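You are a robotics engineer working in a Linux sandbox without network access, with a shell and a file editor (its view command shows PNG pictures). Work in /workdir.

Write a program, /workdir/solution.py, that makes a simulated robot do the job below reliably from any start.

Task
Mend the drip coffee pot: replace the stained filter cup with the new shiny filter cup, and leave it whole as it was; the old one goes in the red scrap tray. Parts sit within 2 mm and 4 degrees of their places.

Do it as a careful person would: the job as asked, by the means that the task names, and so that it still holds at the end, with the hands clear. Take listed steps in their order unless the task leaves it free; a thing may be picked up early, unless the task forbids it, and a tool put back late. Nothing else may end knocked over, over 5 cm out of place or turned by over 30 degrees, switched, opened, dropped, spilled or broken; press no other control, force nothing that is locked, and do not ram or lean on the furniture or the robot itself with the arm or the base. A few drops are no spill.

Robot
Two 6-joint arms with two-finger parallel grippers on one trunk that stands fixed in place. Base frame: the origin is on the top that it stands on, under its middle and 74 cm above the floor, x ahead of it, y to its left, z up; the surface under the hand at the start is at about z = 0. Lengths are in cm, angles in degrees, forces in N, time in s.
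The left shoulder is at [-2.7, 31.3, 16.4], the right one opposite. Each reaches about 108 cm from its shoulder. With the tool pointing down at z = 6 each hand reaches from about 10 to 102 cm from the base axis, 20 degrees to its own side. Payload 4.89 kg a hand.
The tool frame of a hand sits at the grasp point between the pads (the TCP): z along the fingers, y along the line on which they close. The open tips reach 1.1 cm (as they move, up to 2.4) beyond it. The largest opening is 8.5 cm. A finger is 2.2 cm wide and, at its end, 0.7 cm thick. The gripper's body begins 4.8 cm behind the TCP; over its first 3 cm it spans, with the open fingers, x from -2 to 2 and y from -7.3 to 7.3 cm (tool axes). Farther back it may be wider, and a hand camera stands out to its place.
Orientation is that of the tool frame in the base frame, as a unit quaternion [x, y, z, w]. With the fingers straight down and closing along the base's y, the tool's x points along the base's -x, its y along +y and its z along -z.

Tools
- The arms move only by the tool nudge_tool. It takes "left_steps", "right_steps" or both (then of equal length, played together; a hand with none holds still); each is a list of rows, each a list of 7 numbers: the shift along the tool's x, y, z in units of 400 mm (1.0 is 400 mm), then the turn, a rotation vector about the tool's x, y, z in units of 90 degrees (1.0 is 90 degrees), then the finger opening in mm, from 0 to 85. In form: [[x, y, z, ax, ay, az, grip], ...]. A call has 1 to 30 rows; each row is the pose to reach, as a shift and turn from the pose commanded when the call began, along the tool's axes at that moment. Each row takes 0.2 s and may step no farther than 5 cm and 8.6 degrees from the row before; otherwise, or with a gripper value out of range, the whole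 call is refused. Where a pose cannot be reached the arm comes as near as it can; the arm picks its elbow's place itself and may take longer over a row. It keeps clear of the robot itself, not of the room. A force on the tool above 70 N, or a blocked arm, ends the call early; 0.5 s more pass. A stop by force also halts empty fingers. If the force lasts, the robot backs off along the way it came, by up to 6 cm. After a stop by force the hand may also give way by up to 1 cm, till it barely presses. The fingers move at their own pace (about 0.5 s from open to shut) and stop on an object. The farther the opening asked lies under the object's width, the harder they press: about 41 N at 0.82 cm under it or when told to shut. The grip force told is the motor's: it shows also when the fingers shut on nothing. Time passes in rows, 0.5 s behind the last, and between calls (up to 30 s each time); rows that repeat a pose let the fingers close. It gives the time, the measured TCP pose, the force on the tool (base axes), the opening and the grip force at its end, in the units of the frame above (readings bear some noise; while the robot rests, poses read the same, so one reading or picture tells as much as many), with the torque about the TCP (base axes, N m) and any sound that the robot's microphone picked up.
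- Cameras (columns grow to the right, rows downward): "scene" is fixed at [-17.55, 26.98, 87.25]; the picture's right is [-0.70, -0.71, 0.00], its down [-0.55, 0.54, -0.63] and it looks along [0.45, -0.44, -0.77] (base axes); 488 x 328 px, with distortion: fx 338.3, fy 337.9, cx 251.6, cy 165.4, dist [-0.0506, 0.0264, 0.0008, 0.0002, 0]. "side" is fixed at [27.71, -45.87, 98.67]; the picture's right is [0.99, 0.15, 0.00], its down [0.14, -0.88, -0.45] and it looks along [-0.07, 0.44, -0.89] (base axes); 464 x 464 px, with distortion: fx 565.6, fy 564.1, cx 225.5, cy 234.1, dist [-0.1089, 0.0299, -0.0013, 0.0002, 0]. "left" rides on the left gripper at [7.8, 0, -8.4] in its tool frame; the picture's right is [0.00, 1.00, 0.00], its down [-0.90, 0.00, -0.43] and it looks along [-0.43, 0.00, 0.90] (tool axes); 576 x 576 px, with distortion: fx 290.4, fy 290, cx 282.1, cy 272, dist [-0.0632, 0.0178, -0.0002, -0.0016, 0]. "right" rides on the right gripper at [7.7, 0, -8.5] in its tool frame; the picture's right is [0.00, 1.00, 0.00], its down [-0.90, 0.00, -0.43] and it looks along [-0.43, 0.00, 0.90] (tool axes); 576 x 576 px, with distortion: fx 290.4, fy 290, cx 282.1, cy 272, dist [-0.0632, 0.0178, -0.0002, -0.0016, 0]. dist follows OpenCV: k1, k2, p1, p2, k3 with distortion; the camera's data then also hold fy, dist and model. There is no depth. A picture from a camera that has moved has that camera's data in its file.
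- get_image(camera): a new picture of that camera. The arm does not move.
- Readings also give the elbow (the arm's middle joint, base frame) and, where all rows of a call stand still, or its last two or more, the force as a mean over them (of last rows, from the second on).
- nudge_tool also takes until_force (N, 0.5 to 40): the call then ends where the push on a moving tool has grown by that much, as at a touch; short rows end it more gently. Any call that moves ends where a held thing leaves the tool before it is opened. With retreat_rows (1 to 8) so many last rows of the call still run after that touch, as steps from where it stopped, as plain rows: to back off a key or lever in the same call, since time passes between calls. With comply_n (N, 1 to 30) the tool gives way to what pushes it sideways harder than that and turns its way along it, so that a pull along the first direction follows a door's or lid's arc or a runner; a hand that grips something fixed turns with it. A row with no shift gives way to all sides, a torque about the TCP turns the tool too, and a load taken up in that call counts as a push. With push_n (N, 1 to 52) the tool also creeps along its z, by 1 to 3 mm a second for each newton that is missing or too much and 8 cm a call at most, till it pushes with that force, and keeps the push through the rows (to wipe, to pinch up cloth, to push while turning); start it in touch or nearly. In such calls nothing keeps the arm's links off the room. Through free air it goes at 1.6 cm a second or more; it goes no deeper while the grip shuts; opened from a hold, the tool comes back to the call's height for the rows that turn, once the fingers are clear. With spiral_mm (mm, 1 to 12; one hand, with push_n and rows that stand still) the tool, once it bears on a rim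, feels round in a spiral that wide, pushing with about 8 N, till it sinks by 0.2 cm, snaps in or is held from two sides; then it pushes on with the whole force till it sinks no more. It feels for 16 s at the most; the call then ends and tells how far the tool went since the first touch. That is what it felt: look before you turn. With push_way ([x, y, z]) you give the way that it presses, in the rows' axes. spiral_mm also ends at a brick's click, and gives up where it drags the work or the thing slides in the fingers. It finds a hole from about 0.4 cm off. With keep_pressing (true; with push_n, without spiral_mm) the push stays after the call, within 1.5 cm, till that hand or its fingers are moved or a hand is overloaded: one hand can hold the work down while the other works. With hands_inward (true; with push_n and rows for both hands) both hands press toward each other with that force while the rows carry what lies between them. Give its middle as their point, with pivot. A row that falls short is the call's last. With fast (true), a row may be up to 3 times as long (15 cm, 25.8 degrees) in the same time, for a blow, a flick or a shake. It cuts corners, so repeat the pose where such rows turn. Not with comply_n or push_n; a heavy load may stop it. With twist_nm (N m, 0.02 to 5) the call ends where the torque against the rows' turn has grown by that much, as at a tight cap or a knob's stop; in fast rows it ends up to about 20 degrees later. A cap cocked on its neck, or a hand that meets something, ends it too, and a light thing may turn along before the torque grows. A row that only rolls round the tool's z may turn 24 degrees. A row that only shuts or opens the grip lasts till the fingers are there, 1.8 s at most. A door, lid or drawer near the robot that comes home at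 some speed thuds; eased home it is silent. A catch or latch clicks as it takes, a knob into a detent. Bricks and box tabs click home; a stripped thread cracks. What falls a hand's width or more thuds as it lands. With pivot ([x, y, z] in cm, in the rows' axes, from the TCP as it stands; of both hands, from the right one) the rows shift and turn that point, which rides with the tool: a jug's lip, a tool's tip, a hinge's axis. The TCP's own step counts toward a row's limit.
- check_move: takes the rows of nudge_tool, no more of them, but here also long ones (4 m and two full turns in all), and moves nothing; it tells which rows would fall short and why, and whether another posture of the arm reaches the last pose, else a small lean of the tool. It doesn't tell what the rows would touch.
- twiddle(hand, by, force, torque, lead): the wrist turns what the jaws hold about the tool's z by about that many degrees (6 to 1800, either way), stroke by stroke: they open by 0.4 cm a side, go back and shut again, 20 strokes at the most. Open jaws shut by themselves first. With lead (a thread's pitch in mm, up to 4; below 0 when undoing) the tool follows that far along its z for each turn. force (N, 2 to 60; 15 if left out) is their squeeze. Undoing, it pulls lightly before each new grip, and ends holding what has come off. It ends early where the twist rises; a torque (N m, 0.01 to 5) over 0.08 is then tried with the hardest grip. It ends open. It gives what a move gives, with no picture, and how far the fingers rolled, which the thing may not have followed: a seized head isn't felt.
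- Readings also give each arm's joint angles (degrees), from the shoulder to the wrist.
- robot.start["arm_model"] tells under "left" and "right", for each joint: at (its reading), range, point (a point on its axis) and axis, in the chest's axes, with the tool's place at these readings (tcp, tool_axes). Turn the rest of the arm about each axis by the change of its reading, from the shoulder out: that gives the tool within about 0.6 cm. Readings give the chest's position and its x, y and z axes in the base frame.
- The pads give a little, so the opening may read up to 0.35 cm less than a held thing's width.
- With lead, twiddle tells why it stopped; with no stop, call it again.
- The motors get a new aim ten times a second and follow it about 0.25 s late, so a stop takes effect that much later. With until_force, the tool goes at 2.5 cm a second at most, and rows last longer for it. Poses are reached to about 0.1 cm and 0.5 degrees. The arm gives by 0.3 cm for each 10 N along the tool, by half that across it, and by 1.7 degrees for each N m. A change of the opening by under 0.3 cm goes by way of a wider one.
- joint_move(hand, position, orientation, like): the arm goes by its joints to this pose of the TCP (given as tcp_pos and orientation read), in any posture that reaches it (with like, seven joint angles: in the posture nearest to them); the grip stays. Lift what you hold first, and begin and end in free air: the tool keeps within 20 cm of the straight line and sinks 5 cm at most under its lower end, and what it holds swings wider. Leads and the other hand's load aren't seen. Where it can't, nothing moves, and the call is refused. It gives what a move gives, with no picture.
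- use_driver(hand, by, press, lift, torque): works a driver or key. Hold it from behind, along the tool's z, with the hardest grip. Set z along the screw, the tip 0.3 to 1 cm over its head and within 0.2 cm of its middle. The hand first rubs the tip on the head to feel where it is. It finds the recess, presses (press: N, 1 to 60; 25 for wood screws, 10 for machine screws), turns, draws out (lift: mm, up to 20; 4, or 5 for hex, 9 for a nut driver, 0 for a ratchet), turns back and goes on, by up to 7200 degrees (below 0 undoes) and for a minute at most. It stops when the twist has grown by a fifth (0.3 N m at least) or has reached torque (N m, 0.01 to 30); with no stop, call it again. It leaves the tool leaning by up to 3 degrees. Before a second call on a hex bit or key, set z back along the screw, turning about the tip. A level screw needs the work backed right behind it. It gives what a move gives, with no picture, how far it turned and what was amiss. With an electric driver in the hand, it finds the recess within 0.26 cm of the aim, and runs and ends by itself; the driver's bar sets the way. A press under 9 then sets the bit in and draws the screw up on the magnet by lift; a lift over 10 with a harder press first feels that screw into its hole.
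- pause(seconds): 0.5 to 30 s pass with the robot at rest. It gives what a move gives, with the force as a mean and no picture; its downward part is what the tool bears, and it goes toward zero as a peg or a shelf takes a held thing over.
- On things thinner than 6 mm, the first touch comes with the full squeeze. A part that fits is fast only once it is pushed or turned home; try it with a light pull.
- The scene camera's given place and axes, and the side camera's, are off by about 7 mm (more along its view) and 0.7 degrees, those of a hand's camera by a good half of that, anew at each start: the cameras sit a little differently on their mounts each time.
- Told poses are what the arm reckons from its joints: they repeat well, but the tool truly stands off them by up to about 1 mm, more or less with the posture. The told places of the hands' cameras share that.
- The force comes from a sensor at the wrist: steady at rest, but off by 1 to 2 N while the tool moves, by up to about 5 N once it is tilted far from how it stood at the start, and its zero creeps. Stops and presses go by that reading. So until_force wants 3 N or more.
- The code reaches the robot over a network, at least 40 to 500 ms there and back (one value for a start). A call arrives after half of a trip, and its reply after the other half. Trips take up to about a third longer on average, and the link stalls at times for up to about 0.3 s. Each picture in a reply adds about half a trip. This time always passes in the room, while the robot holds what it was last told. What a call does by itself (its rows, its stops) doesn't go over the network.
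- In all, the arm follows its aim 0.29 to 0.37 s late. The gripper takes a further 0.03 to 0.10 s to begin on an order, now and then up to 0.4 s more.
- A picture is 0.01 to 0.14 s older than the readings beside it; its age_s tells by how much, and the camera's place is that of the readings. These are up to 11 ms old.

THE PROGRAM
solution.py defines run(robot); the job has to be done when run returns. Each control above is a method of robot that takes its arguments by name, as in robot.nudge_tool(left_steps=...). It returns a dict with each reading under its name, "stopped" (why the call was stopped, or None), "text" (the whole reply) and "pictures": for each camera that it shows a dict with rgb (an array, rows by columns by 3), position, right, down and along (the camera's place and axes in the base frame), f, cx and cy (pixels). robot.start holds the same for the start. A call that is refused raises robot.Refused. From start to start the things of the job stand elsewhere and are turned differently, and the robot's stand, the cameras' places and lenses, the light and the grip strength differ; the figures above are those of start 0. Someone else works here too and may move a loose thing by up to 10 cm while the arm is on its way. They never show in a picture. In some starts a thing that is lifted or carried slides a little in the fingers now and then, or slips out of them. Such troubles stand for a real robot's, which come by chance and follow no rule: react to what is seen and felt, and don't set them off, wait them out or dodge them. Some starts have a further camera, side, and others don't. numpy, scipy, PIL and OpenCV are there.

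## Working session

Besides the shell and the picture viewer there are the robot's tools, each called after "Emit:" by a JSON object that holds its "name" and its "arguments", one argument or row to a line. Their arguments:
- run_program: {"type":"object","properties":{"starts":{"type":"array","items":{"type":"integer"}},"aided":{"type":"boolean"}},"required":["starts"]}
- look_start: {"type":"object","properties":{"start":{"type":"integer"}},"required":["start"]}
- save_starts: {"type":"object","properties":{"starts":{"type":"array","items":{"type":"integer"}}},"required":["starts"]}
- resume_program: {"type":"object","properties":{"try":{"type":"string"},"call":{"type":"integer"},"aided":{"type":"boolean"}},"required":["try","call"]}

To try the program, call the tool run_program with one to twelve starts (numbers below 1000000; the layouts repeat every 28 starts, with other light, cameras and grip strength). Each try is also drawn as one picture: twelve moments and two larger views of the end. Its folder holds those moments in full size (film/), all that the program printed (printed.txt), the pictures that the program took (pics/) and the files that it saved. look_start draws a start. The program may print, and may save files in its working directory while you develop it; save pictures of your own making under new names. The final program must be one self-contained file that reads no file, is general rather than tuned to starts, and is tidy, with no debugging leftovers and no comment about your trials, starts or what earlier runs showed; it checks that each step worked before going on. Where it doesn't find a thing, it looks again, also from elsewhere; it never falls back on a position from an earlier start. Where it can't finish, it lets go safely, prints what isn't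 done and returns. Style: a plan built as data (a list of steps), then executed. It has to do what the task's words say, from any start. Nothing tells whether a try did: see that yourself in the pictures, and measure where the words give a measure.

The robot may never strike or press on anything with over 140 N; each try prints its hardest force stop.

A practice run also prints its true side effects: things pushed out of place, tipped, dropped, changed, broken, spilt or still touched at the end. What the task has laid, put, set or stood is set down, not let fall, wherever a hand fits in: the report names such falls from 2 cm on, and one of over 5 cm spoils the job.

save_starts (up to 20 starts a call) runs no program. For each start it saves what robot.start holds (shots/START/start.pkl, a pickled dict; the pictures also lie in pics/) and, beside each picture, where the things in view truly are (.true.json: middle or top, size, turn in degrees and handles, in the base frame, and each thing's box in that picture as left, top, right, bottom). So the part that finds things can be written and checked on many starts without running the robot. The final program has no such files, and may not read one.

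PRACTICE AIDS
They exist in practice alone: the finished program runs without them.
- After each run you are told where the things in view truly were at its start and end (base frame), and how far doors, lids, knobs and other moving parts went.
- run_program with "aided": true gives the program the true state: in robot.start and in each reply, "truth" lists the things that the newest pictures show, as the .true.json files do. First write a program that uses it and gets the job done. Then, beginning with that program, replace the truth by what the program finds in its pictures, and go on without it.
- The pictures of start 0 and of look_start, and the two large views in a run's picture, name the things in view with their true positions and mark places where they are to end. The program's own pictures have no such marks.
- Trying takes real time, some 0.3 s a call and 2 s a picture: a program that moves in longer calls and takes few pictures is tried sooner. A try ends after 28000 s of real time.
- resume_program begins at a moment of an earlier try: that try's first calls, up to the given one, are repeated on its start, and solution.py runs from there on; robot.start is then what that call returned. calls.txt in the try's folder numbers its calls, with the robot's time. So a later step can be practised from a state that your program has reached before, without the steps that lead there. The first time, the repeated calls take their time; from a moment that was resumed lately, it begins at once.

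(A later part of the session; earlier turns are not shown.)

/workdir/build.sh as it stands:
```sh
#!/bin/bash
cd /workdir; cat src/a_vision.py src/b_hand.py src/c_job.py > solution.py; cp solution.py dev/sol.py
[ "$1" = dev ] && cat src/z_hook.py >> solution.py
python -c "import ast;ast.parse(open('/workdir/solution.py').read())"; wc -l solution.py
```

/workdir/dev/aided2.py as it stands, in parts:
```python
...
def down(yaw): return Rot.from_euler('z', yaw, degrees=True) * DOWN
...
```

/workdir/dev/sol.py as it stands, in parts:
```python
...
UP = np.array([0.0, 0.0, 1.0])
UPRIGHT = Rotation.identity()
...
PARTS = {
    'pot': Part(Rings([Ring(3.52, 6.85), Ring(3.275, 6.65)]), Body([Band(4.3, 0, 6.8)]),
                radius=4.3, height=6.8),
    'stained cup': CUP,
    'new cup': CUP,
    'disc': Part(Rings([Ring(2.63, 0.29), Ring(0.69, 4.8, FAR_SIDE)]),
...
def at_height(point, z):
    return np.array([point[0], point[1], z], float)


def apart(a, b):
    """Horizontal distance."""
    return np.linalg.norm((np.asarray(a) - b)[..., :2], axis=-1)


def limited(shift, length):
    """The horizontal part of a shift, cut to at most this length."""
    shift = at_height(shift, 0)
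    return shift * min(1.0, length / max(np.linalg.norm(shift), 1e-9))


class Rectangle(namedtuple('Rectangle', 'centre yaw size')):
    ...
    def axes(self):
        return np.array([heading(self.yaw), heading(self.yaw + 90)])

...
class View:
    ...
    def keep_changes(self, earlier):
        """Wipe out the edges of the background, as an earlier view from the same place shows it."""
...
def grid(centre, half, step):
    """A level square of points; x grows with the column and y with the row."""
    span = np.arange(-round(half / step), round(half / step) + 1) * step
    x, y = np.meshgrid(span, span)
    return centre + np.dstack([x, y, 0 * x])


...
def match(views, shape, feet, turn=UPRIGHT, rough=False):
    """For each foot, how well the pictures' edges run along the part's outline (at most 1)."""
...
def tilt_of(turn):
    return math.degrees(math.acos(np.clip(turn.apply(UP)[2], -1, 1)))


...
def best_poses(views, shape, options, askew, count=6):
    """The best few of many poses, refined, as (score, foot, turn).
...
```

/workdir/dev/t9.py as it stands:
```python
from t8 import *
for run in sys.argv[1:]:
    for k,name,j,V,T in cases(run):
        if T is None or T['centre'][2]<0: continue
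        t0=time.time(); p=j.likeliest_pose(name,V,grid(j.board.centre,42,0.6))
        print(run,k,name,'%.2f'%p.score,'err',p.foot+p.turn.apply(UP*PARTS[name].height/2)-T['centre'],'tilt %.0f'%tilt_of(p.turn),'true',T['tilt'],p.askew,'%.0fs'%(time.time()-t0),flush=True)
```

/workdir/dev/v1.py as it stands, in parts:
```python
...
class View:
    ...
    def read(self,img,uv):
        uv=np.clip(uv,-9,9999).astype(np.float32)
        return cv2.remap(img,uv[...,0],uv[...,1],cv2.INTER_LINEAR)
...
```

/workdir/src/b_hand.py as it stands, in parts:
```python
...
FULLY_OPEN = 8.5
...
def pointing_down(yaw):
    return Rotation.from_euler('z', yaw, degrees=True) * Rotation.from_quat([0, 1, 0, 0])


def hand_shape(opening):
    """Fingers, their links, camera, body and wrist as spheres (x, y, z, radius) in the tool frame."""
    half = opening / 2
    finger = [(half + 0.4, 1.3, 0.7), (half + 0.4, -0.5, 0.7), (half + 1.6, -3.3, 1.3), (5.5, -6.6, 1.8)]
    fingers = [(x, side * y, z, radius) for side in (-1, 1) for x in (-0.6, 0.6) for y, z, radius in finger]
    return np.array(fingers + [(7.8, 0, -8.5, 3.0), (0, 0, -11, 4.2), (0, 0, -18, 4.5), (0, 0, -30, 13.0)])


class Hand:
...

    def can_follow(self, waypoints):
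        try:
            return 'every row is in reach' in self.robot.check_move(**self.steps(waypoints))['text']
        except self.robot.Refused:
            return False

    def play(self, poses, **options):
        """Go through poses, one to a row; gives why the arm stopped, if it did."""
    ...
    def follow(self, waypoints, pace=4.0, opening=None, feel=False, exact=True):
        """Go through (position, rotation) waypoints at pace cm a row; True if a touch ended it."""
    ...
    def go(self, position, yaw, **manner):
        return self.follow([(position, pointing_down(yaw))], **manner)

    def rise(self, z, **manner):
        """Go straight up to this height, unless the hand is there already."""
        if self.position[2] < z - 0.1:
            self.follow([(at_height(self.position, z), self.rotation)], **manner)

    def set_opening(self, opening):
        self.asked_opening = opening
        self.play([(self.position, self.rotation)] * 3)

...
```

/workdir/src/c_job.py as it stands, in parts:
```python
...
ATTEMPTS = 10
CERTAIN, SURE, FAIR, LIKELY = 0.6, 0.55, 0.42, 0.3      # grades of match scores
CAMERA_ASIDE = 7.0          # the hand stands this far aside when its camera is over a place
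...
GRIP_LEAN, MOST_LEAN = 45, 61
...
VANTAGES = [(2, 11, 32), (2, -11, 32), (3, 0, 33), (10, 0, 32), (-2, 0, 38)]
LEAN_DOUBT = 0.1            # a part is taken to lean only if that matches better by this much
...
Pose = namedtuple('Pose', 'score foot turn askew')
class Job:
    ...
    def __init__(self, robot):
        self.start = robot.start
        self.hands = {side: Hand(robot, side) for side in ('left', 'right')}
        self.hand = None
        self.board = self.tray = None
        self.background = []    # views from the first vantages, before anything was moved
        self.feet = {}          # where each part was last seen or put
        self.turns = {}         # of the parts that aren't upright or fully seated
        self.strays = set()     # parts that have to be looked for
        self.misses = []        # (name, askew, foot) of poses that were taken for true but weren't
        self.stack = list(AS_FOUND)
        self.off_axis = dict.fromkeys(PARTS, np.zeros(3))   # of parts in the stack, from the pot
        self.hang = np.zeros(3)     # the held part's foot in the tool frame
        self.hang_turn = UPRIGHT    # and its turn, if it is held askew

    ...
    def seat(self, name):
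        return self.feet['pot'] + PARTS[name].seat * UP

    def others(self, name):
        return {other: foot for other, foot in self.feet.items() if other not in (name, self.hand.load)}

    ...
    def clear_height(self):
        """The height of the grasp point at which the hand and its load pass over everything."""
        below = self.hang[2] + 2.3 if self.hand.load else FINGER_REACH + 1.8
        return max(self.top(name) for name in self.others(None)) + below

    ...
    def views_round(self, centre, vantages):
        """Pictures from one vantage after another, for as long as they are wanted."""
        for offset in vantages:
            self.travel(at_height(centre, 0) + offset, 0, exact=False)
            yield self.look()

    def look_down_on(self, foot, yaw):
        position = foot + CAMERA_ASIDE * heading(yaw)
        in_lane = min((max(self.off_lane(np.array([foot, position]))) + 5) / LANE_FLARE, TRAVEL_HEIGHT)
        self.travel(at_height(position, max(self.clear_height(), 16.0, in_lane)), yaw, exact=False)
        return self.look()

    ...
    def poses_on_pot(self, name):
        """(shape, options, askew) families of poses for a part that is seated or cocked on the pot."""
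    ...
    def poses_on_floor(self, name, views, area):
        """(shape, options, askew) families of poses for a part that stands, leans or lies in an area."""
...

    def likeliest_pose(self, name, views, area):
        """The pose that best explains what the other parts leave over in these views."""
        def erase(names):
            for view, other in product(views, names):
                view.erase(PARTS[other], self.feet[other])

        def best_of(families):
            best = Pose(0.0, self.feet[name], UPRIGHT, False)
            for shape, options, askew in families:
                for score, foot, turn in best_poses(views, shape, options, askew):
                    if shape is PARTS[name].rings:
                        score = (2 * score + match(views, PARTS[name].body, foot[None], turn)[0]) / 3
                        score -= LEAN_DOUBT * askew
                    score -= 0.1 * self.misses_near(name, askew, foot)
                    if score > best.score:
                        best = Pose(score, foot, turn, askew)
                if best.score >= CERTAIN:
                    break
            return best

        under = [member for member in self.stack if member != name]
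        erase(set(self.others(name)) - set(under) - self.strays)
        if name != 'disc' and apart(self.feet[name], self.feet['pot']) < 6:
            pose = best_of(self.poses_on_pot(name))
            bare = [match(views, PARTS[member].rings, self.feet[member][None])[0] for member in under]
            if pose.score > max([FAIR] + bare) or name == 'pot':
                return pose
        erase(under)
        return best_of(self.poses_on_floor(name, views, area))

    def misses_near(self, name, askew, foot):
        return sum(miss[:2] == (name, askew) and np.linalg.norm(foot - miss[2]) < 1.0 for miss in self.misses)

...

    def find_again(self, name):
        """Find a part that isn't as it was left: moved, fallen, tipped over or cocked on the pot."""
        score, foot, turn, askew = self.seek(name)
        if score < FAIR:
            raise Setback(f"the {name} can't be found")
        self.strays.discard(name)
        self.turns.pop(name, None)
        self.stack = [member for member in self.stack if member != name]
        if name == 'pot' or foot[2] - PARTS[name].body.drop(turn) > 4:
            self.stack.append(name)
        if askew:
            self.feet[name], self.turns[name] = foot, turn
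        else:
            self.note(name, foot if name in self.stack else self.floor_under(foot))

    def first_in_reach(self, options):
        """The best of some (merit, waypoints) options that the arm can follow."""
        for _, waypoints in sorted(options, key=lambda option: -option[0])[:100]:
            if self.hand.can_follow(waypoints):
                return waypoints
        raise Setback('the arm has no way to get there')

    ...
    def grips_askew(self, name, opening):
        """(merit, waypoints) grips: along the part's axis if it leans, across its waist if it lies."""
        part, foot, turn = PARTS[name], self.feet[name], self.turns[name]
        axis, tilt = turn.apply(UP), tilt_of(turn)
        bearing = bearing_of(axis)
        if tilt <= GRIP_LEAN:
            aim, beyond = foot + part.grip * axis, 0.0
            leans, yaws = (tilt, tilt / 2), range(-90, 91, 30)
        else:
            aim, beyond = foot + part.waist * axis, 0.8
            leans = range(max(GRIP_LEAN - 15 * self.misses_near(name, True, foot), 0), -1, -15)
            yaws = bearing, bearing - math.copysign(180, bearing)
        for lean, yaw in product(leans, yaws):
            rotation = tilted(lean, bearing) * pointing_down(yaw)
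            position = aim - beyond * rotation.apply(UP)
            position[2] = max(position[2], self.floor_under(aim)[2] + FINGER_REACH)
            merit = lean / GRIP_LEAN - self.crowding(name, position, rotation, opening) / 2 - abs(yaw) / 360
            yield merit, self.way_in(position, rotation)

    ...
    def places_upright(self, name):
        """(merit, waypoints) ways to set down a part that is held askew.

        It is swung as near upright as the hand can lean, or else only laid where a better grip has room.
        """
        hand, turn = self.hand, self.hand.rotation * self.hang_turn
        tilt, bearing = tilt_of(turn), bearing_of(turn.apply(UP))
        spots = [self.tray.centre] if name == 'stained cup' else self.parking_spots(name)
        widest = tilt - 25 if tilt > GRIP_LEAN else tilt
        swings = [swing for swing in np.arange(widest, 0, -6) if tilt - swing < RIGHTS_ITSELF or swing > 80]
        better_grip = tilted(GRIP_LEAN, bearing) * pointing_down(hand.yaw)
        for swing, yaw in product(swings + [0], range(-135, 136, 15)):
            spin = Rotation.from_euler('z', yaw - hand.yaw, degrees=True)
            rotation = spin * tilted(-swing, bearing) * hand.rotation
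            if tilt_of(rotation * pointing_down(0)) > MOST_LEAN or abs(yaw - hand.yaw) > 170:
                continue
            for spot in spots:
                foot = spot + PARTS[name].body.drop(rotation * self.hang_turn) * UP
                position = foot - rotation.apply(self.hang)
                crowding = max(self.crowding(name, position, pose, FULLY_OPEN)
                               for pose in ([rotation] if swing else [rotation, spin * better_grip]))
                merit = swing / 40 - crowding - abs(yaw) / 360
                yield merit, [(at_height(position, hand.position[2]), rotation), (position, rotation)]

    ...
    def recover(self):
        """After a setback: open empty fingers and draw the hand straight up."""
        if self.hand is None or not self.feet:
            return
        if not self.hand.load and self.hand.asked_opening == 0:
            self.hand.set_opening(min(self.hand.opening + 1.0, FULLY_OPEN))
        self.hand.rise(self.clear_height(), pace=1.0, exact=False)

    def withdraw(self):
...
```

```bash
cd /workdir; sed -n 317,327p runs/021_start59/trace.txt | cut -c1-200; sed -n 374,386p runs/021_start59/trace.txt | cut -c1-200; cat dev/t8.py; ls runs/021_start59/pics | head -40
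```

```text
!!! take off the lid: the lid was askew and has been set down afresh
85 find_again/seek t211 [38.51 21.38 23.21] err [0. 0. 0.] yaw -75 op 8.53 F [0.3, -0.5, 0.7]   
86 find_again/seek/views_round/travel t212 [41.25  7.34 32.  ] err [-2.74 14.03 -7.65] yaw -75 op 8.53 F [0.5, -0.6, 1.5]   
87 PIC 26 transfer/find_again/seek/views_round/look
88 find_again/seek/views_round/travel t214 [ 41.25 -14.66  32.  ] err [-2.74 36.02 -7.67] yaw -75 op 8.53 F [0.7, -0.6, 1.0]   
89 PIC 27 transfer/find_again/seek/views_round/look
90 find_again/seek/views_round/travel t215 [42.25 -3.66 33.  ] err [-3.74 25.02 -8.67] yaw -75 op 8.53 F [0.6, -0.4, 1.2]   
91 PIC 28 transfer/find_again/seek/views_round/look
     fit lid n3 [ 33.1  -29.04   0.4 ] d [-0.29 -0.93  0.  ] tilt 0.0
     fit lid n3 [ 33.8 -31.7   0.4] d [-0.35 -1.48 -0.  ] tilt 0.0
     fit lid n3 [ 34.98 -27.18   0.4 ] d [ 0.39  0.33 -0.  ] tilt 0.0
107 recover t247 [ 35.21 -20.16   8.41] err [0. 0. 0.] yaw -91 op 1.01 F [0.8, 0.8, 0.3]   
108 recover t250 [ 35.21 -20.16  18.4 ] err [ 0.04  0.01 -0.04] yaw -91 op 1.01 F [0.3, 0.9, -0.6]   
109 find_again/seek t252 [ 35.25 -20.15  18.36] err [ 0.    0.   -0.01] yaw -91 op 8.53 F [0.6, 1.0, -0.5]   
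110 find_again/seek/views_round/travel t257 [41.25  7.34 32.  ] err [ 0.02  0.06 -0.13] yaw -0 op 8.53 F [0.7, 0.0, 0.1]   
111 PIC 31 transfer/find_again/seek/views_round/look
112 find_again/seek/views_round/travel t260 [ 41.25 -14.66  32.  ] err [ 0.02 -0.01  0.  ] yaw 0 op 8.53 F [0.7, 0.4, -0.1]   
113 PIC 32 transfer/find_again/seek/views_round/look
114 find_again/seek/views_round/travel t263 [42.25 -3.66 33.  ] err [0.03 0.04 0.  ] yaw 0 op 8.53 F [0.5, 0.3, 0.1]   
115 PIC 33 transfer/find_again/seek/views_round/look
     fit lid n3 [38.6  19.56 -0.  ] d [-0.05 -0.18 -0.  ] tilt 0.0
     fit lid n3 [38.67 20.35  0.  ] d [0.02 0.16 0.  ] tilt 0.0
     fit lid n3 [38.67 20.35  0.  ] d [0.02 0.16 0.  ] tilt 0.0
     best_poses 0.61 [38.6  19.56 -0.  ] t0 | 0.48 [38.67 20.35  0.  ] t0 | 0.48 [38.67 20.35  0.  ] t0
import sys,time; sys.path[:0]=['dev']
from sol import *; from logs import *
np.set_printoptions(precision=2,suppress=True,linewidth=200)
N={'lid':'drip pot lid','dish':'water spreader dish','disc':'coffee press disc','stained cup':'stained filter cup','new cup':'shiny filter cup','pot':'drip pot'}
def cases(run):
    L=load(run); ref=[i for i,e in enumerate(L) if 'locate_parts' in e['tag']]
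    names=[]; k=None
    for l in open(f'runs/{run}/trace.txt'):
        w=l.split()
        if len(w)>3 and w[1]=='PIC' and 'find_again' in w[3] and k is None: k=int(w[2])
        if w and w[0]=='FOUND': names.append((k,' '.join(w[1:w.index('middle')]))); k=None
    for k,name in names:
        e=L[k]; mk=lambda x:View(pic(x),e['mount'],(x['p'],Rotation.from_quat(x['q']),x['opening']))
        R=[mk(L[i]) for i in ref[:3]]; V=[mk(L[i]) for i in range(k,k+3)]
        for r,v in zip(R,V):
            for n,f in L[ref[-1]+1]['feet'].items(): r.erase(PARTS[n],f)
            v.keep_changes(r)
        T={t['name']:t for i in range(k,k+3) for t in L[i]['truth']}.get(N[name])
        j=Job.__new__(Job); j.board=Rectangle(*e['board']); j.tray=Rectangle(*e['tray']); j.feet=dict(e['feet']); j.stack=list(e['stack']); j.strays={name}; j.misses=[]; j.turns={}; j.hand=type('H',(),dict(load=None))
        yield k,name,j,V,T
if __name__=='__main__':
    out=[]
    for run in ('020_start59','020_start64'):
        for k,name,j,V,T in cases(run):
            if name=='lid' and T and T['tilt']<25:
                P=PARTS[name]; f0=np.array(T['centre'])-UP*P.height/2; s=''
                for sh in (P.rings,P.body):
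                    f,tu=fit(V,sh,j.floor_under(f0)); f2,t2=fit(V,sh,f0,UPRIGHT,True,True)
                    s+=' | up %.2f free %.2f t%.0f'%(match(V,sh,f[None])[0],match(V,sh,f2[None],t2)[0],tilt_of(t2))
                print(run,k,T['tilt'],s)
            if T and (T['tilt']==91): 
                out+=[np.hstack([v.rgb[:380,:,::-1],np.dstack([(np.clip(np.linalg.norm(v.edges,axis=-1),0,1)*255).astype(np.uint8)[:380]]*3)]) for v in V[2:]]
    tile([out[0],out[-1]],1)
000_left.json
000_left.png
000_right.json
000_right.png
000_scene.json
000_scene.png
000_side.json
000_side.png
003_right.json
003_right.png
008_right.json
008_right.png
011_right.json
011_right.png
014_right.json
014_right.png
017_right.json
017_right.png
019_right.json
019_right.png
022_right.json
022_right.png
024_right.json
024_right.png
027_right.json
027_right.png
029_right.json
029_right.png
036_right.json
036_right.png
048_right.json
048_right.png
051_right.json
051_right.png
053_right.json
053_right.png
056_right.json
056_right.png
058_right.json
058_right.png
```

```bash
cd /workdir; sed -n 84,92p runs/021_start59/calls.txt | cut -c1-400; grep -n "err \[ *-\?[0-9]*\.[0-9]* *-\?[0-9]*\.[0-9]* *-\?[0-9]*\.[0-9]*\]" runs/021_start59/trace.txt | sed -n 60,66p | cut -c1-200; sed -n 304,312p runs/021_start59/trace.txt | cut -c1-200;  sed -n 362,373p runs/021_start59/trace.txt | cut -c1-200; cat runs/021_start59/pics/087_right.json | head -50 | tr -d '\n ' | cut -c1-600
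```

```text
84 209.4 s nudge_tool
85 210.8 s nudge_tool
86 211.9 s nudge_tool
87 212.2 s get_image
88 213.5 s nudge_tool
89 213.8 s get_image
90 215.0 s nudge_tool
91 215.3 s get_image
92 221.6 s nudge_tool
374:107 recover t247 [ 35.21 -20.16   8.41] err [0. 0. 0.] yaw -91 op 1.01 F [0.8, 0.8, 0.3]   
375:108 recover t250 [ 35.21 -20.16  18.4 ] err [ 0.04  0.01 -0.04] yaw -91 op 1.01 F [0.3, 0.9, -0.6]   
376:109 find_again/seek t252 [ 35.25 -20.15  18.36] err [ 0.    0.   -0.01] yaw -91 op 8.53 F [0.6, 1.0, -0.5]   
377:110 find_again/seek/views_round/travel t257 [41.25  7.34 32.  ] err [ 0.02  0.06 -0.13] yaw -0 op 8.53 F [0.7, 0.0, 0.1]   
388:116 pick/sight/look_down_on/travel t267 [45.6  19.56 18.4 ] err [ 0.   -0.08 -0.06] yaw -0 op 8.53 F [0.3, 0.6, 0.5]   
392:118 pick/travel t270 [38.61 19.6   8.7 ] err [-0.03 -0.03  0.01] yaw -0 op 2.77 F [0.5, 0.6, 0.1]   
396:120 pick t273 [38.62 19.59  5.3 ] err [-0.03 -0.01  0.05] yaw 0 op 2.77 F [0.5, 0.5, 0.3]   
    reach True [ 29.49 -16.16   3.89] lean 30 yaw 18
71 pick_askew t165 [ 31.87 -15.37  23.2 ] err [ 0.03  0.05 -0.02] yaw 19 op 8.53 F [1.5, 0.6, 0.0]   
73 pick_askew t173 [ 31.87 -15.37   8.22] err [-0.07 -0.03  0.01] yaw 18 op 8.53 F [2.6, 0.2, -0.2]   
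74 pick_askew t176 [ 29.49 -16.16   3.89] err [ 0.05  0.05 -0.04] yaw 18 op 8.53 F [2.7, 0.7, 0.0]   
75 pick_askew t178 [ 29.54 -16.11   3.85] err [0.02 0.   0.04] yaw 18 op 6.95 F [2.4, 0.6, 0.2]   
76 pick_askew t180 [ 29.56 -16.11   6.39] err [-0.02  0.01 -0.03] yaw 18 op 6.95 F [2.3, 1.1, -0.4]  HELD err [-1.44 -0.56  6.09] tilt 118 
77 pick_askew t185 [ 29.54 -16.1   23.2 ] err [ 0.01 -0.06  0.04] yaw 18 op 6.95 F [2.1, 0.5, -0.3]  HELD err [-1.43 -0.52  6.07] tilt 118 
    reach True [39.3  18.17  3.9 ] lean 42 yaw -75
79 stand_up t190 [39.3  18.17 23.24] err [-0.09  0.03  0.03] yaw -75 op 6.95 F [0.9, -0.5, 0.3]  HELD err [-0.44  1.37  3.79] tilt 47 
    reach False [ 35.3  -20.15   8.4 ] lean 19 yaw 1
    reach False [ 35.3  -20.15   8.4 ] lean 19 yaw -28
    reach False [ 35.3  -20.15   8.4 ] lean 19 yaw 29
    reach False [ 35.3  -20.15   8.4 ] lean 19 yaw -59
    reach False [ 35.3  -20.15   8.4 ] lean 19 yaw 58
    reach False [ 35.3  -20.15   8.4 ] lean 10 yaw 0
    reach True [ 35.3  -20.15   8.4 ] lean 19 yaw -91
103 pick_askew t235 [ 35.87 -21.72  23.2 ] err [-0.12  0.04  0.02] yaw -91 op 3.28 F [0.8, 1.4, 0.0]   
104 pick_askew t240 [ 35.87 -21.72  13.11] err [ 0.01 -0.06  0.01] yaw -91 op 3.28 F [0.8, 0.8, -0.4]   
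105 pick_askew t244 [ 35.3  -20.15   8.4 ] err [-0.09  0.    0.01] yaw -91 op 3.28 F [0.6, 0.0, -0.3]   
106 pick_askew t245 [ 35.21 -20.15   8.41] err [ 0.   -0.01  0.  ] yaw -91 op 0.0 F [0.7, 0.6, 0.2]   
!!! take off the lid: the fingers didn't close on the lidcat: runs/021_start59/pics/087_right.json: No such file or directory
```

```bash
cd /workdir; cp -r src src_v2; python - <<'EOF'
import re
p='src/b_hand.py'; s=open(p).read()
def rep(a,b):
    global s
    assert s.count(a)==1,(s.count(a),a)
    s=s.replace(a,b)
rep('''def hand_shape(opening):''','''def lean_of(rotation):
    """How far the fingers are from pointing straight down."""
    return 180 - tilt_of(rotation)


def hand_shape(opening):''')
rep('''    def can_follow(self, waypoints):
        try:
''','''    def can_follow(self, waypoints):
        """Whether the poses are in reach, without leaning the wrist back into the forearm's way."""
        position, rotation = waypoints[-1]
        if rotation.apply(-UP) @ limited(self.base - position, 1) > 0.34:
            return False
        try:
''')
open(p,'w').write(s)

p='src/c_job.py'; s=open(p).read()
rep("0.6, 0.55, 0.42, 0.3 ","0.6, 0.55, 0.38, 0.3 ")
rep('''        self.misses = []        # (name, askew, foot) of poses that were taken for true but weren't
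''','''        self.misses = []        # (name, askew, foot) of poses that were taken for true but weren't
        self.tried = []         # (position, rotation) of the hand at parts that were askew
''')
a=s.index('    def likeliest_pose'); b=s.index('    def find_again')
s=s[:a]+'''    def likeliest(self, name, poses):
        """The best of some poses; one that has already led to a setback counts for less."""
        def rank(pose):
            misses = sum(miss[:2] == (name, pose.askew) and np.linalg.norm(pose.foot - miss[2]) < 1.0
                         for miss in self.misses)
            return pose.score >= FAIR, pose.score - 0.1 * misses

        return max(poses, key=rank)

    def best_of(self, name, views, families):
        """The likeliest pose of a part in these families of poses."""
        part = PARTS[name]
        best = Pose(0.0, self.feet[name], UPRIGHT, False)
        for shape, options, askew in families:
            for score, foot, turn in best_poses(views, shape, options, askew):
                if shape is part.rings:
                    score = (2 * score + match(views, part.body, foot[None], turn)[0]) / 3 - LEAN_DOUBT * askew
                best = self.likeliest(name, [best, Pose(score, foot, turn, askew)])
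            if best.score >= CERTAIN:
                break
        return best

    def explain(self, name, views, area):
        """The pose of a part that best explains what the other parts leave over in these views."""
        def erase(names):
            for view, other in product(views, names):
                view.erase(PARTS[other], self.feet[other])

        under = [member for member in self.stack if member != name]
        erase(set(self.others(name)) - set(under) - self.strays)
        if name != 'disc' and apart(self.feet[name], self.feet['pot']) < 6:
            pose = self.best_of(name, views, self.poses_on_pot(name))
            bare = [match(views, PARTS[member].rings, self.feet[member][None])[0] for member in under]
            if pose.score > max([FAIR] + bare) or name == 'pot':
                return pose
        erase(under)
        return self.best_of(name, views, self.poses_on_floor(name, views, area))

    def seek(self, name):
        """Look for a part in what has changed round the board, then from close by if there is doubt."""
        self.hand.rise(self.clear_height(), exact=False)
        if not self.hand.load:
            self.hand.set_opening(FULLY_OPEN)
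        views = list(self.views_round(self.board.centre, VANTAGES[:3]))
        for view, earlier in zip(views, self.background):
            if np.linalg.norm(view.eye - earlier.eye) < 3:
                view.keep_changes(earlier)
        pose = self.explain(name, views, grid(self.board.centre, 42, 0.6))
        if pose.score >= CERTAIN and not pose.askew:
            return pose
        place = pose.foot if pose.score > LIKELY else self.feet[name]
        close = [self.look_down_on(place + shift, 0) for shift in np.outer((-4, 4), self.board.axes()[0])]
        poses = [self.explain(name, views + close, grid(place, 6, 0.3))]
        if name == 'disc':
            # Down in the cup it hardly shows; the fingers will feel for it.
            near = apart(self.feet[name], self.feet['pot']) < 3
            poses.append(Pose(FAIR + 0.1 * near, self.seat(name), UPRIGHT, False))
        return self.likeliest(name, poses)

'''+s[b:]
rep('''        """The best of some (merit, waypoints) options that the arm can follow."""
        for _, waypoints in sorted(options, key=lambda option: -option[0])[:100]:
            if self.hand.can_follow(waypoints):
                return waypoints
''','''        """The best of some (merit, waypoints) options that the arm can follow, new ones first."""
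        def cost(option):
            merit, (*_, (position, rotation)) = option
            return sum(apart(position, before) < 4 and (rotation.inv() * turned).magnitude() < math.radians(20)
                       for before, turned in self.tried) - merit

        for _, waypoints in sorted(options, key=cost)[:200]:
            if self.hand.can_follow(waypoints):
                self.tried.append(waypoints[-1])
                return waypoints
''')
rep("leans = range(max(GRIP_LEAN - 15 * self.misses_near(name, True, foot), 0), -1, -15)","leans = range(GRIP_LEAN, -1, -15)")
rep("leans, yaws = (tilt, tilt / 2), range(-90, 91, 30)","leans, yaws = (tilt, tilt / 2, 0), range(-90, 91, 30)")
rep("if tilt_of(rotation * pointing_down(0)) > MOST_LEAN or","if lean_of(rotation) > MOST_LEAN or")
rep('''        """After a setback: open empty fingers and draw the hand straight up."""
        if self.hand is None or not self.feet:
            return
        if not self.hand.load and self.hand.asked_opening == 0:
            self.hand.set_opening(min(self.hand.opening + 1.0, FULLY_OPEN))
        self.hand.rise(self.clear_height(), pace=1.0, exact=False)
''','''        """After a setback: open empty fingers, draw the hand straight up and let it point down again."""
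        hand = self.hand
        if hand is None or not self.feet:
            return
        if not hand.load and hand.asked_opening == 0:
            hand.set_opening(min(hand.opening + 1.0, FULLY_OPEN))
        hand.rise(self.clear_height(), pace=1.0, exact=False)
        if not hand.load and lean_of(hand.rotation) > 3:
            hand.rise(self.clear_height() + 5, pace=1.0, exact=False)
            hand.go(at_height(self.board.centre, hand.position[2]), 0, exact=False)
''')
open(p,'w').write(s)
EOF
sed -i 's/j.likeliest_pose/j.explain/' dev/t9.py; ./build.sh dev; python dev/t9.py 021_start59 021_start54 021_start56 021_start64 2>&1 | cut -c1-150
```

```text
1421 solution.py
021_start59 11 lid 0.41 err [ 0.08 -0.02 -0.22] tilt 129 true 118 True 6s
021_start59 16 lid 0.41 err [ 0.09 -0.05 -0.34] tilt 131 true 118 True 6s
021_start59 21 lid 0.44 err [ 0.2  -0.23 -0.54] tilt 133 true 118 True 5s
021_start59 26 lid 0.56 err [ -3.57 -39.     3.13] tilt 19 true 0 True 7s
021_start59 31 lid 0.63 err [ 0.1  -0.04 -0.05] tilt 0 true 0 False 1s
021_start59 39 dish 0.82 err [ 0.1 -0.1 -0. ] tilt 0 true 0 False 0s
021_start59 67 dish 0.74 err [ 0.08 -0.05 -0.  ] tilt 0 true 0 False 0s
021_start59 78 lid 0.69 err [ 0.11 -0.07 -0.05] tilt 0 true 0 False 0s
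021_start54 11 lid 0.71 err [ 0.08  0.06 -0.  ] tilt 7 true 8 True 1s
021_start54 16 lid 0.68 err [-0.03  0.06 -0.05] tilt 0 true 0 False 1s
021_start54 24 dish 0.79 err [0.05 0.03 0.01] tilt 0 true 0 False 0s
021_start54 32 disc 0.49 err [ 23.99 -30.4   -6.14] tilt 114 true 0 True 8s
021_start54 37 disc 0.45 err [25.23 31.44 -7.16] tilt 115 true 0 True 6s
021_start54 42 disc 0.23 err [-4.24 11.88 -5.6 ] tilt 0 true 0 False 6s
021_start54 55 new cup 0.86 err [0.09 0.11 0.  ] tilt 0 true 0 False 0s
021_start54 66 disc 0.41 err [ 0.09 -0.03 -0.07] tilt 112 true 113 True 6s
021_start54 71 disc 0.46 err [ 0.06 -0.06  0.02] tilt 112 true 113 True 6s
021_start54 76 disc 0.43 err [ 0.04 -0.06  0.05] tilt 113 true 113 True 5s
021_start54 81 disc 0.40 err [ 0.06 -0.05  0.02] tilt 112 true 113 True 6s
021_start54 86 disc 0.42 err [ 0.1  -0.03 -0.09] tilt 112 true 113 True 5s
021_start54 91 disc 0.41 err [ 0.08 -0.04 -0.01] tilt 112 true 113 True 6s
021_start54 96 disc 0.43 err [ 0.05 -0.05  0.07] tilt 112 true 113 True 6s
021_start54 101 disc 0.42 err [ 0.04 -0.05 -0.02] tilt 113 true 113 True 6s
021_start54 106 disc 0.42 err [ 0.08 -0.06  0.01] tilt 112 true 113 True 5s
021_start56 11 lid 0.72 err [-0.1   0.02 -0.05] tilt 0 true 0 False 0s
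021_start56 19 dish 0.72 err [-0.18  0.01 -0.  ] tilt 0 true 0 False 0s
021_start56 35 new cup 0.74 err [-0.13 -0.04 -0.01] tilt 99 true 100 True 12s
021_start56 40 new cup 0.87 err [-0.11 -0.01 -0.  ] tilt 0 true 0 False 0s
021_start56 46 pot 0.63 err [-0.1   0.14  0.01] tilt 0 true 0 False 0s
021_start56 55 disc 0.87 err [-0.12  0.01 -0.  ] tilt 0 true 0 False 1s
021_start64 11 lid 0.69 err [-0.04  0.03 -0.05] tilt 0 true 0 False 1s
021_start64 30 new cup 0.86 err [-0.09  0.1   0.  ] tilt 0 true 0 False 1s
021_start64 41 disc 0.74 err [-0.05  0.07 -0.  ] tilt 0 true 0 False 1s
021_start64 58 lid 0.69 err [-0.07  0.03 -0.05] tilt 0 true 0 False 0s
```

```bash
cd /workdir; cat src/x_drop.py >> solution.py; wc -l solution.py
```

```text
1446 solution.py
```

Emit:
{"name": "run_program", "arguments": {
  "starts": [54,56,59,61,62,69],
  "aided": true
}}

```text
start 54: the program ran to its end; ended at 633 s after 320 calls; force stops 0; side effects: none; picture: runs/022_start54/film.png
truly, at the start (base frame, cm): drip pot middle [15.7, -11.6, 4.2], turned -90.0 degrees; shiny filter cup middle [18.7, -23.9, 4.2], turned -180.0 degrees; drip pot lid middle [15.7, -11.5, 14.5], turned -90.0 degrees; stained filter cup middle [15.7, -11.5, 9.4], turned -90.0 degrees; scrap top [17.7, 15.7, 0.4], turned -95.0 degrees; dial middle [70.0, -14.0, 20.8], turned to 0.0 degrees (shut 0.0, open 355.0); kitchen timer middle [70.0, -14.0, 17.7], turned 0.0 degrees; drip coffee pot leaflet middle [37.8, -4.9, 13.3], turned -93.0 degrees; kitchen scale middle [73.0, -40.0, 16.9], turned 0.0 degrees; kitchen scale tare button middle [78.5, -48.6, 17.9], slid to -0.0 (shut 0.0, open 0.2); empty can middle [84.0, -23.0, 21.9], turned 0.0 degrees; empty can middle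 [87.0, -10.0, 21.9], turned 0.0 degrees
truly, at the end (base frame, cm): drip pot middle [15.7, -11.5, 4.2], turned -90.0 degrees; shiny filter cup middle [15.7, -11.4, 9.4], turned -90.0 degrees; drip pot lid middle [15.7, -11.3, 14.5], turned -89.0 degrees; stained filter cup middle [17.8, 15.4, 3.8], turned -90.0 degrees; scrap top [17.7, 15.7, 0.4], turned -95.0 degrees; drip coffee pot leaflet middle [37.8, -4.9, 13.3], turned -93.0 degrees; coffee board middle [15.7, -11.5, 0.4], turned -90.0 degrees
truly, parts that move: dial turns from 0 (shut) to 355 (open) degrees: 0 at the start, 0 to 0 on the way, 0 at the end; kitchen scale tare button slides from 0 (shut) to 2 (open) mm: -0 at the start, -0 to -0 on the way, -0 at the end; bag clip jaw turns from 0 (shut) to 110 (open) degrees: -0 at the start, -0 to -0 on the way, -0 at the end
DROP lid [ 15.76 -11.43  21.8 ] tilt 0 @34
take off the lid: the lid slipped out of the fingers @34
DROP dish [12.03  0.51 18.48] tilt 0 @73
take off the spreader dish: the dish slipped out of the fingers @73
take off the spreader dish: the dish is no longer where it was seen @86
DROP disc [ 15.82 -11.41  20.61] tilt 0 @121
take out the press disc: the disc slipped out of the fingers @121
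DROP new cup [ 19.26 -22.26  14.45] tilt 0 @180
fit the new cup: the new cup slipped out of the fingers @180
DROP disc [ 20.3  -14.12  20.65] tilt 0 @221
put the press disc back: the disc slipped out of the fingers @221
put the press disc back: the disc was askew and has been set down afresh @252
Done: the pot is whole with the new cup, and the stained cup is in the tray. @323

start 56: the program ran to its end; ended at 618 s after 259 calls; force stops 0; side effects: none; picture: runs/022_start56/film.png
truly, at the start (base frame, cm): drip pot middle [21.8, -11.5, 4.2], turned -92.0 degrees; shiny filter cup middle [24.4, -23.8, 4.2], turned 178.0 degrees; drip pot lid middle [21.8, -11.4, 14.5], turned -92.0 degrees; stained filter cup middle [21.8, -11.4, 9.4], turned -92.0 degrees; scrap top [25.9, 14.2, 0.4], turned -91.0 degrees; drip coffee pot leaflet middle [44.9, -12.4, 13.3], turned -93.0 degrees; dial middle [75.0, -14.0, 20.8], turned to 0.0 degrees (shut 0.0, open 355.0); coffee board middle [21.8, -11.4, 0.4], turned -92.0 degrees; red scrap tray middle [25.9, 14.2, 1.4], turned -91.0 degrees; kitchen timer middle [75.0, -14.0, 17.7], turned 0.0 degrees; kitchen scale middle [78.0, -40.0, 16.9], turned 0.0 degrees
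truly, at the end (base frame, cm): drip pot middle [21.5, -11.6, 4.2], turned -101.0 degrees; shiny filter cup middle [24.3, -20.4, 5.0], turned -51.0 degrees; coffee press disc middle [16.7, -24.1, 3.3], turned -92.0 degrees; water spreader dish middle [17.8, 2.0, 2.1], turned -77.0 degrees; drip pot lid middle [26.1, 1.3, 3.1], turned -92.0 degrees; stained filter cup middle [26.0, 14.0, 3.8], turned -92.0 degrees; scrap top [25.9, 14.2, 0.4], turned -91.0 degrees; drip coffee pot leaflet middle [45.0, -12.4, 13.3], turned -93.0 degrees; coffee board middle [21.8, -11.4, 0.4], turned -92.0 degrees
truly, parts that move: dial turns from 0 (shut) to 355 (open) degrees: 0 at the start, 0 to 0 on the way, 0 at the end; bag clip jaw turns from 0 (shut) to 110 (open) degrees: -0 at the start, -0 to -0 on the way, -0 at the end
DROP lid [25.99  1.34 21.85] tilt 0 @35
take off the lid: the lid slipped out of the fingers @35
DROP dish [18.78 -1.3  18.38] tilt 0 @72
take off the spreader dish: the dish slipped out of the fingers @72
DROP new cup [ 27.91 -13.67  14.42] tilt 0 @142
fit the new cup: the new cup slipped out of the fingers @142
fit the new cup: the new cup was askew and has been set down afresh @174
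fit the new cup: the new cup can't be found @187
fit the new cup: the new cup can't be found @198
fit the new cup: the new cup can't be found @209
fit the new cup: the new cup can't be found @220
fit the new cup: the new cup can't be found @231
fit the new cup: the new cup can't be found @242
fit the new cup: the new cup can't be found @253
fit the new cup: the new cup can't be found @264
Not done: fit the new cup; put the press disc back; put the spreader dish back; put the lid back @265

start 59: the program ran to its end; ended at 889 s after 436 calls; force stops 0; side effects: none; picture: runs/022_start59/film.png
truly, at the start (base frame, cm): drip pot middle [39.3, -3.4, 4.2], turned 90.0 degrees; shiny filter cup middle [36.3, 8.9, 4.2], turned 0.0 degrees; drip pot lid middle [39.3, -3.5, 14.5], turned 90.0 degrees; stained filter cup middle [39.3, -3.5, 9.4], turned 90.0 degrees; scrap top [37.3, -33.1, 0.4], turned 109.0 degrees; red scrap tray middle [37.3, -33.1, 1.4], turned 109.0 degrees; coffee board middle [39.3, -3.5, 0.4], turned 90.0 degrees
truly, at the end (base frame, cm): drip pot middle [39.2, -3.4, 4.2], turned 89.0 degrees; shiny filter cup middle [39.2, -3.5, 9.4], turned 90.0 degrees; coffee press disc middle [39.3, -3.5, 8.9], turned 89.0 degrees; water spreader dish middle [48.1, -9.2, 1.9], turned 99.0 degrees; drip pot lid middle [35.3, -16.0, 3.1], turned -54.0 degrees; stained filter cup middle [37.4, -33.0, 3.8], turned 89.0 degrees; scrap top [37.3, -33.1, 0.4], turned 109.0 degrees; coffee board middle [39.3, -3.5, 0.4], turned 90.0 degrees; drip coffee pot leaflet middle [18.8, -2.1, 13.3], turned 93.0 degrees
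truly, parts that move: bag clip jaw turns from 0 (shut) to 110 (open) degrees: -0 at the start, -0 to -0 on the way, -0 at the end
DROP lid [38.73 -5.6  21.8 ] tilt 0 @34
take off the lid: the lid slipped out of the fingers @34
take off the lid: the hand met something on the way to the lid @50
take off the lid: the hand met something on the way to the lid @71
take off the lid: the hand met something on the way to the lid @92
take off the lid: the lid was askew and has been set down afresh @122
take off the lid: the lid was askew and has been set down afresh @162
DROP dish [39.3  -3.38 18.44] tilt 0 @199
take off the spreader dish: the dish slipped out of the fingers @199
DROP dish [45.48 -7.38 18.4 ] tilt 0 @310
put the spreader dish back: the dish slipped out of the fingers @310
put the spreader dish back: the dish is no longer where it was seen @327
put the spreader dish back: the dish is no longer where it was seen @343
put the spreader dish back: the dish is no longer where it was seen @355
put the spreader dish back: the dish is no longer where it was seen @371
put the spreader dish back: the dish is no longer where it was seen @387
put the spreader dish back: the dish is no longer where it was seen @403
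put the spreader dish back: the dish is no longer where it was seen @415
put the spreader dish back: the dish is no longer where it was seen @431
put the spreader dish back: the dish is no longer where it was seen @447
Not done: put the spreader dish back; put the lid back @449

start 61: the program ran to its end; ended at 421 s after 218 calls; force stops 0; side effects: none; picture: runs/022_start61/film.png
truly, at the start (base frame, cm): drip pot middle [25.7, -11.6, 4.2], turned -90.0 degrees; shiny filter cup middle [28.7, -23.9, 4.2], turned 180.0 degrees; drip pot lid middle [25.7, -11.5, 14.5], turned -90.0 degrees; stained filter cup middle [25.7, -11.5, 9.4], turned -90.0 degrees; scrap top [29.4, 15.3, 0.4], turned -74.0 degrees; drip coffee pot leaflet middle [49.6, -10.2, 13.3], turned -90.0 degrees; dial middle [80.0, -14.0, 20.8], turned to 0.0 degrees (shut 0.0, open 355.0); kitchen timer middle [80.0, -14.0, 17.7], turned 0.0 degrees; kitchen scale middle [83.0, -40.0, 16.9], turned 0.0 degrees; empty can middle [97.0, -10.0, 21.9], turned 0.0 degrees
truly, at the end (base frame, cm): drip pot middle [25.7, -11.6, 4.2], turned -90.0 degrees; shiny filter cup middle [25.6, -11.5, 9.4], turned 47.0 degrees; drip pot lid middle [25.7, -11.6, 14.5], turned -90.0 degrees; stained filter cup middle [29.4, 15.0, 3.8], turned -90.0 degrees; scrap top [29.4, 15.3, 0.4], turned -74.0 degrees; drip coffee pot leaflet middle [49.6, -10.2, 13.3], turned -90.0 degrees; coffee board middle [25.7, -11.5, 0.4], turned -90.0 degrees
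truly, parts that move: dial turns from 0 (shut) to 355 (open) degrees: 0 at the start, 0 to 0 on the way, 0 at the end; bag clip jaw turns from 0 (shut) to 110 (open) degrees: -0 at the start, -0 to -0 on the way, -0 at the end
DROP new cup [ 31.26 -15.81  14.41] tilt 0 @99
fit the new cup: the new cup slipped out of the fingers @99
fit the new cup: the new cup was askew and has been set down afresh @132
Done: the pot is whole with the new cup, and the stained cup is in the tray. @223

start 62: the program ran to its end; ended at 789 s after 360 calls; force stops 0; side effects: none; picture: runs/022_start62/film.png
truly, at the start (base frame, cm): drip pot middle [15.7, -11.6, 4.2], turned -90.0 degrees; shiny filter cup middle [18.7, -23.9, 4.2], turned -180.0 degrees; drip pot lid middle [15.7, -11.5, 14.5], turned -90.0 degrees; stained filter cup middle [15.7, -11.5, 9.4], turned -90.0 degrees; scrap top [15.2, 16.6, 0.4], turned -88.0 degrees; dial middle [70.0, -14.0, 20.8], turned to 0.0 degrees (shut 0.0, open 355.0); kitchen timer middle [70.0, -14.0, 17.7], turned 0.0 degrees; drip coffee pot leaflet middle [39.3, -7.1, 13.3], turned -82.0 degrees; empty can middle [87.0, -10.0, 21.9], turned 0.0 degrees; empty can middle [84.0, -23.0, 21.9], turned 0.0 degrees; kitchen scale tare button middle [78.5, -48.6, 17.9], slid to -0.0 (shut 0.0, open 0.2); kitchen scale middle [73.0, -40.0, 16.9], turned 0.0 degrees
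truly, at the end (base frame, cm): drip pot middle [15.7, -11.6, 4.2], turned -90.0 degrees; shiny filter cup middle [15.7, -11.6, 9.4], turned -91.0 degrees; coffee press disc middle [15.7, -11.6, 8.9], turned -89.0 degrees; water spreader dish middle [24.3, -11.6, 2.0], turned -62.0 degrees; drip pot lid middle [19.8, 0.6, 3.1], turned -85.0 degrees; stained filter cup middle [15.4, 16.7, 3.8], turned -82.0 degrees; scrap top [15.3, 16.1, 0.4], turned -90.0 degrees; drip coffee pot leaflet middle [39.3, -7.1, 13.3], turned -82.0 degrees; coffee board middle [15.7, -11.5, 0.4], turned -90.0 degrees
truly, parts that move: dial turns from 0 (shut) to 355 (open) degrees: 0 at the start, 0 to 0 on the way, 0 at the end; kitchen scale tare button slides from 0 (shut) to 2 (open) mm: -0 at the start, -0 to -0 on the way, -0 at the end; bag clip jaw turns from 0 (shut) to 110 (open) degrees: -0 at the start, -0 to -0 on the way, -0 at the end
DROP lid [ 15.83 -11.57  21.86] tilt 0 @34
take off the lid: the lid slipped out of the fingers @34
DROP dish [ 15.82 -11.45  18.44] tilt 0 @73
take off the spreader dish: the dish slipped out of the fingers @73
DROP disc [ 10.8  -24.55  20.59] tilt 0 @109
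take out the press disc: the disc slipped out of the fingers @109
DROP stained cup [15.59  6.76 14.5 ] tilt 0 @147
put the stained cup in the tray: the stained cup slipped out of the fingers @147
put the stained cup in the tray: the stained cup was askew and has been set down afresh @173
DROP dish [ 22.12 -10.8   18.36] tilt 0 @237
put the spreader dish back: the dish slipped out of the fingers @237
put the spreader dish back: the dish is no longer where it was seen @250
put the spreader dish back: the dish is no longer where it was seen @266
put the spreader dish back: the dish is no longer where it was seen @278
put the spreader dish back: the dish is no longer where it was seen @290
put the spreader dish back: the dish is no longer where it was seen @306
put the spreader dish back: the dish is no longer where it was seen @322
put the spreader dish back: the dish is no longer where it was seen @334
put the spreader dish back: the dish is no longer where it was seen @346
put the spreader dish back: the dish is no longer where it was seen @358
Not done: put the spreader dish back; put the lid back @360

start 69: the program ran to its end; ended at 421 s after 236 calls; force stops 0; side effects: none; picture: runs/022_start69/film.png
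truly, at the start (base frame, cm): drip pot middle [39.3, -3.4, 4.2], turned 90.0 degrees; shiny filter cup middle [36.3, 8.9, 4.2], turned 0.0 degrees; drip pot lid middle [39.3, -3.5, 14.5], turned 90.0 degrees; stained filter cup middle [39.3, -3.5, 9.4], turned 90.0 degrees; scrap top [34.9, -32.5, 0.4], turned 90.0 degrees; red scrap tray middle [34.9, -32.5, 1.4], turned 90.0 degrees; coffee board middle [39.3, -3.5, 0.4], turned 90.0 degrees
truly, at the end (base frame, cm): drip pot middle [39.3, -3.3, 4.2], turned 90.0 degrees; shiny filter cup middle [39.3, -3.4, 9.4], turned 90.0 degrees; drip pot lid middle [39.4, -3.4, 14.5], turned 90.0 degrees; stained filter cup middle [35.2, -32.2, 3.8], turned 90.0 degrees; scrap top [34.9, -32.5, 0.4], turned 90.0 degrees; coffee board middle [39.3, -3.5, 0.4], turned 90.0 degrees; drip coffee pot leaflet middle [16.5, 0.1, 13.3], turned 91.0 degrees
truly, parts that move: bag clip jaw turns from 0 (shut) to 110 (open) degrees: -0 at the start, -0 to -0 on the way, -0 at the end
DROP lid [ 35.18 -15.52  21.89] tilt 0 @34
take off the lid: the lid slipped out of the fingers @34
DROP disc [39.33 -3.38 20.7 ] tilt 0 @86
take out the press disc: the disc slipped out of the fingers @86
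DROP dish [46.35 -3.39 18.54] tilt 0 @186
put the spreader dish back: the dish slipped out of the fingers @186
Done: the pot is whole with the new cup, and the stained cup is in the tray. @236
```

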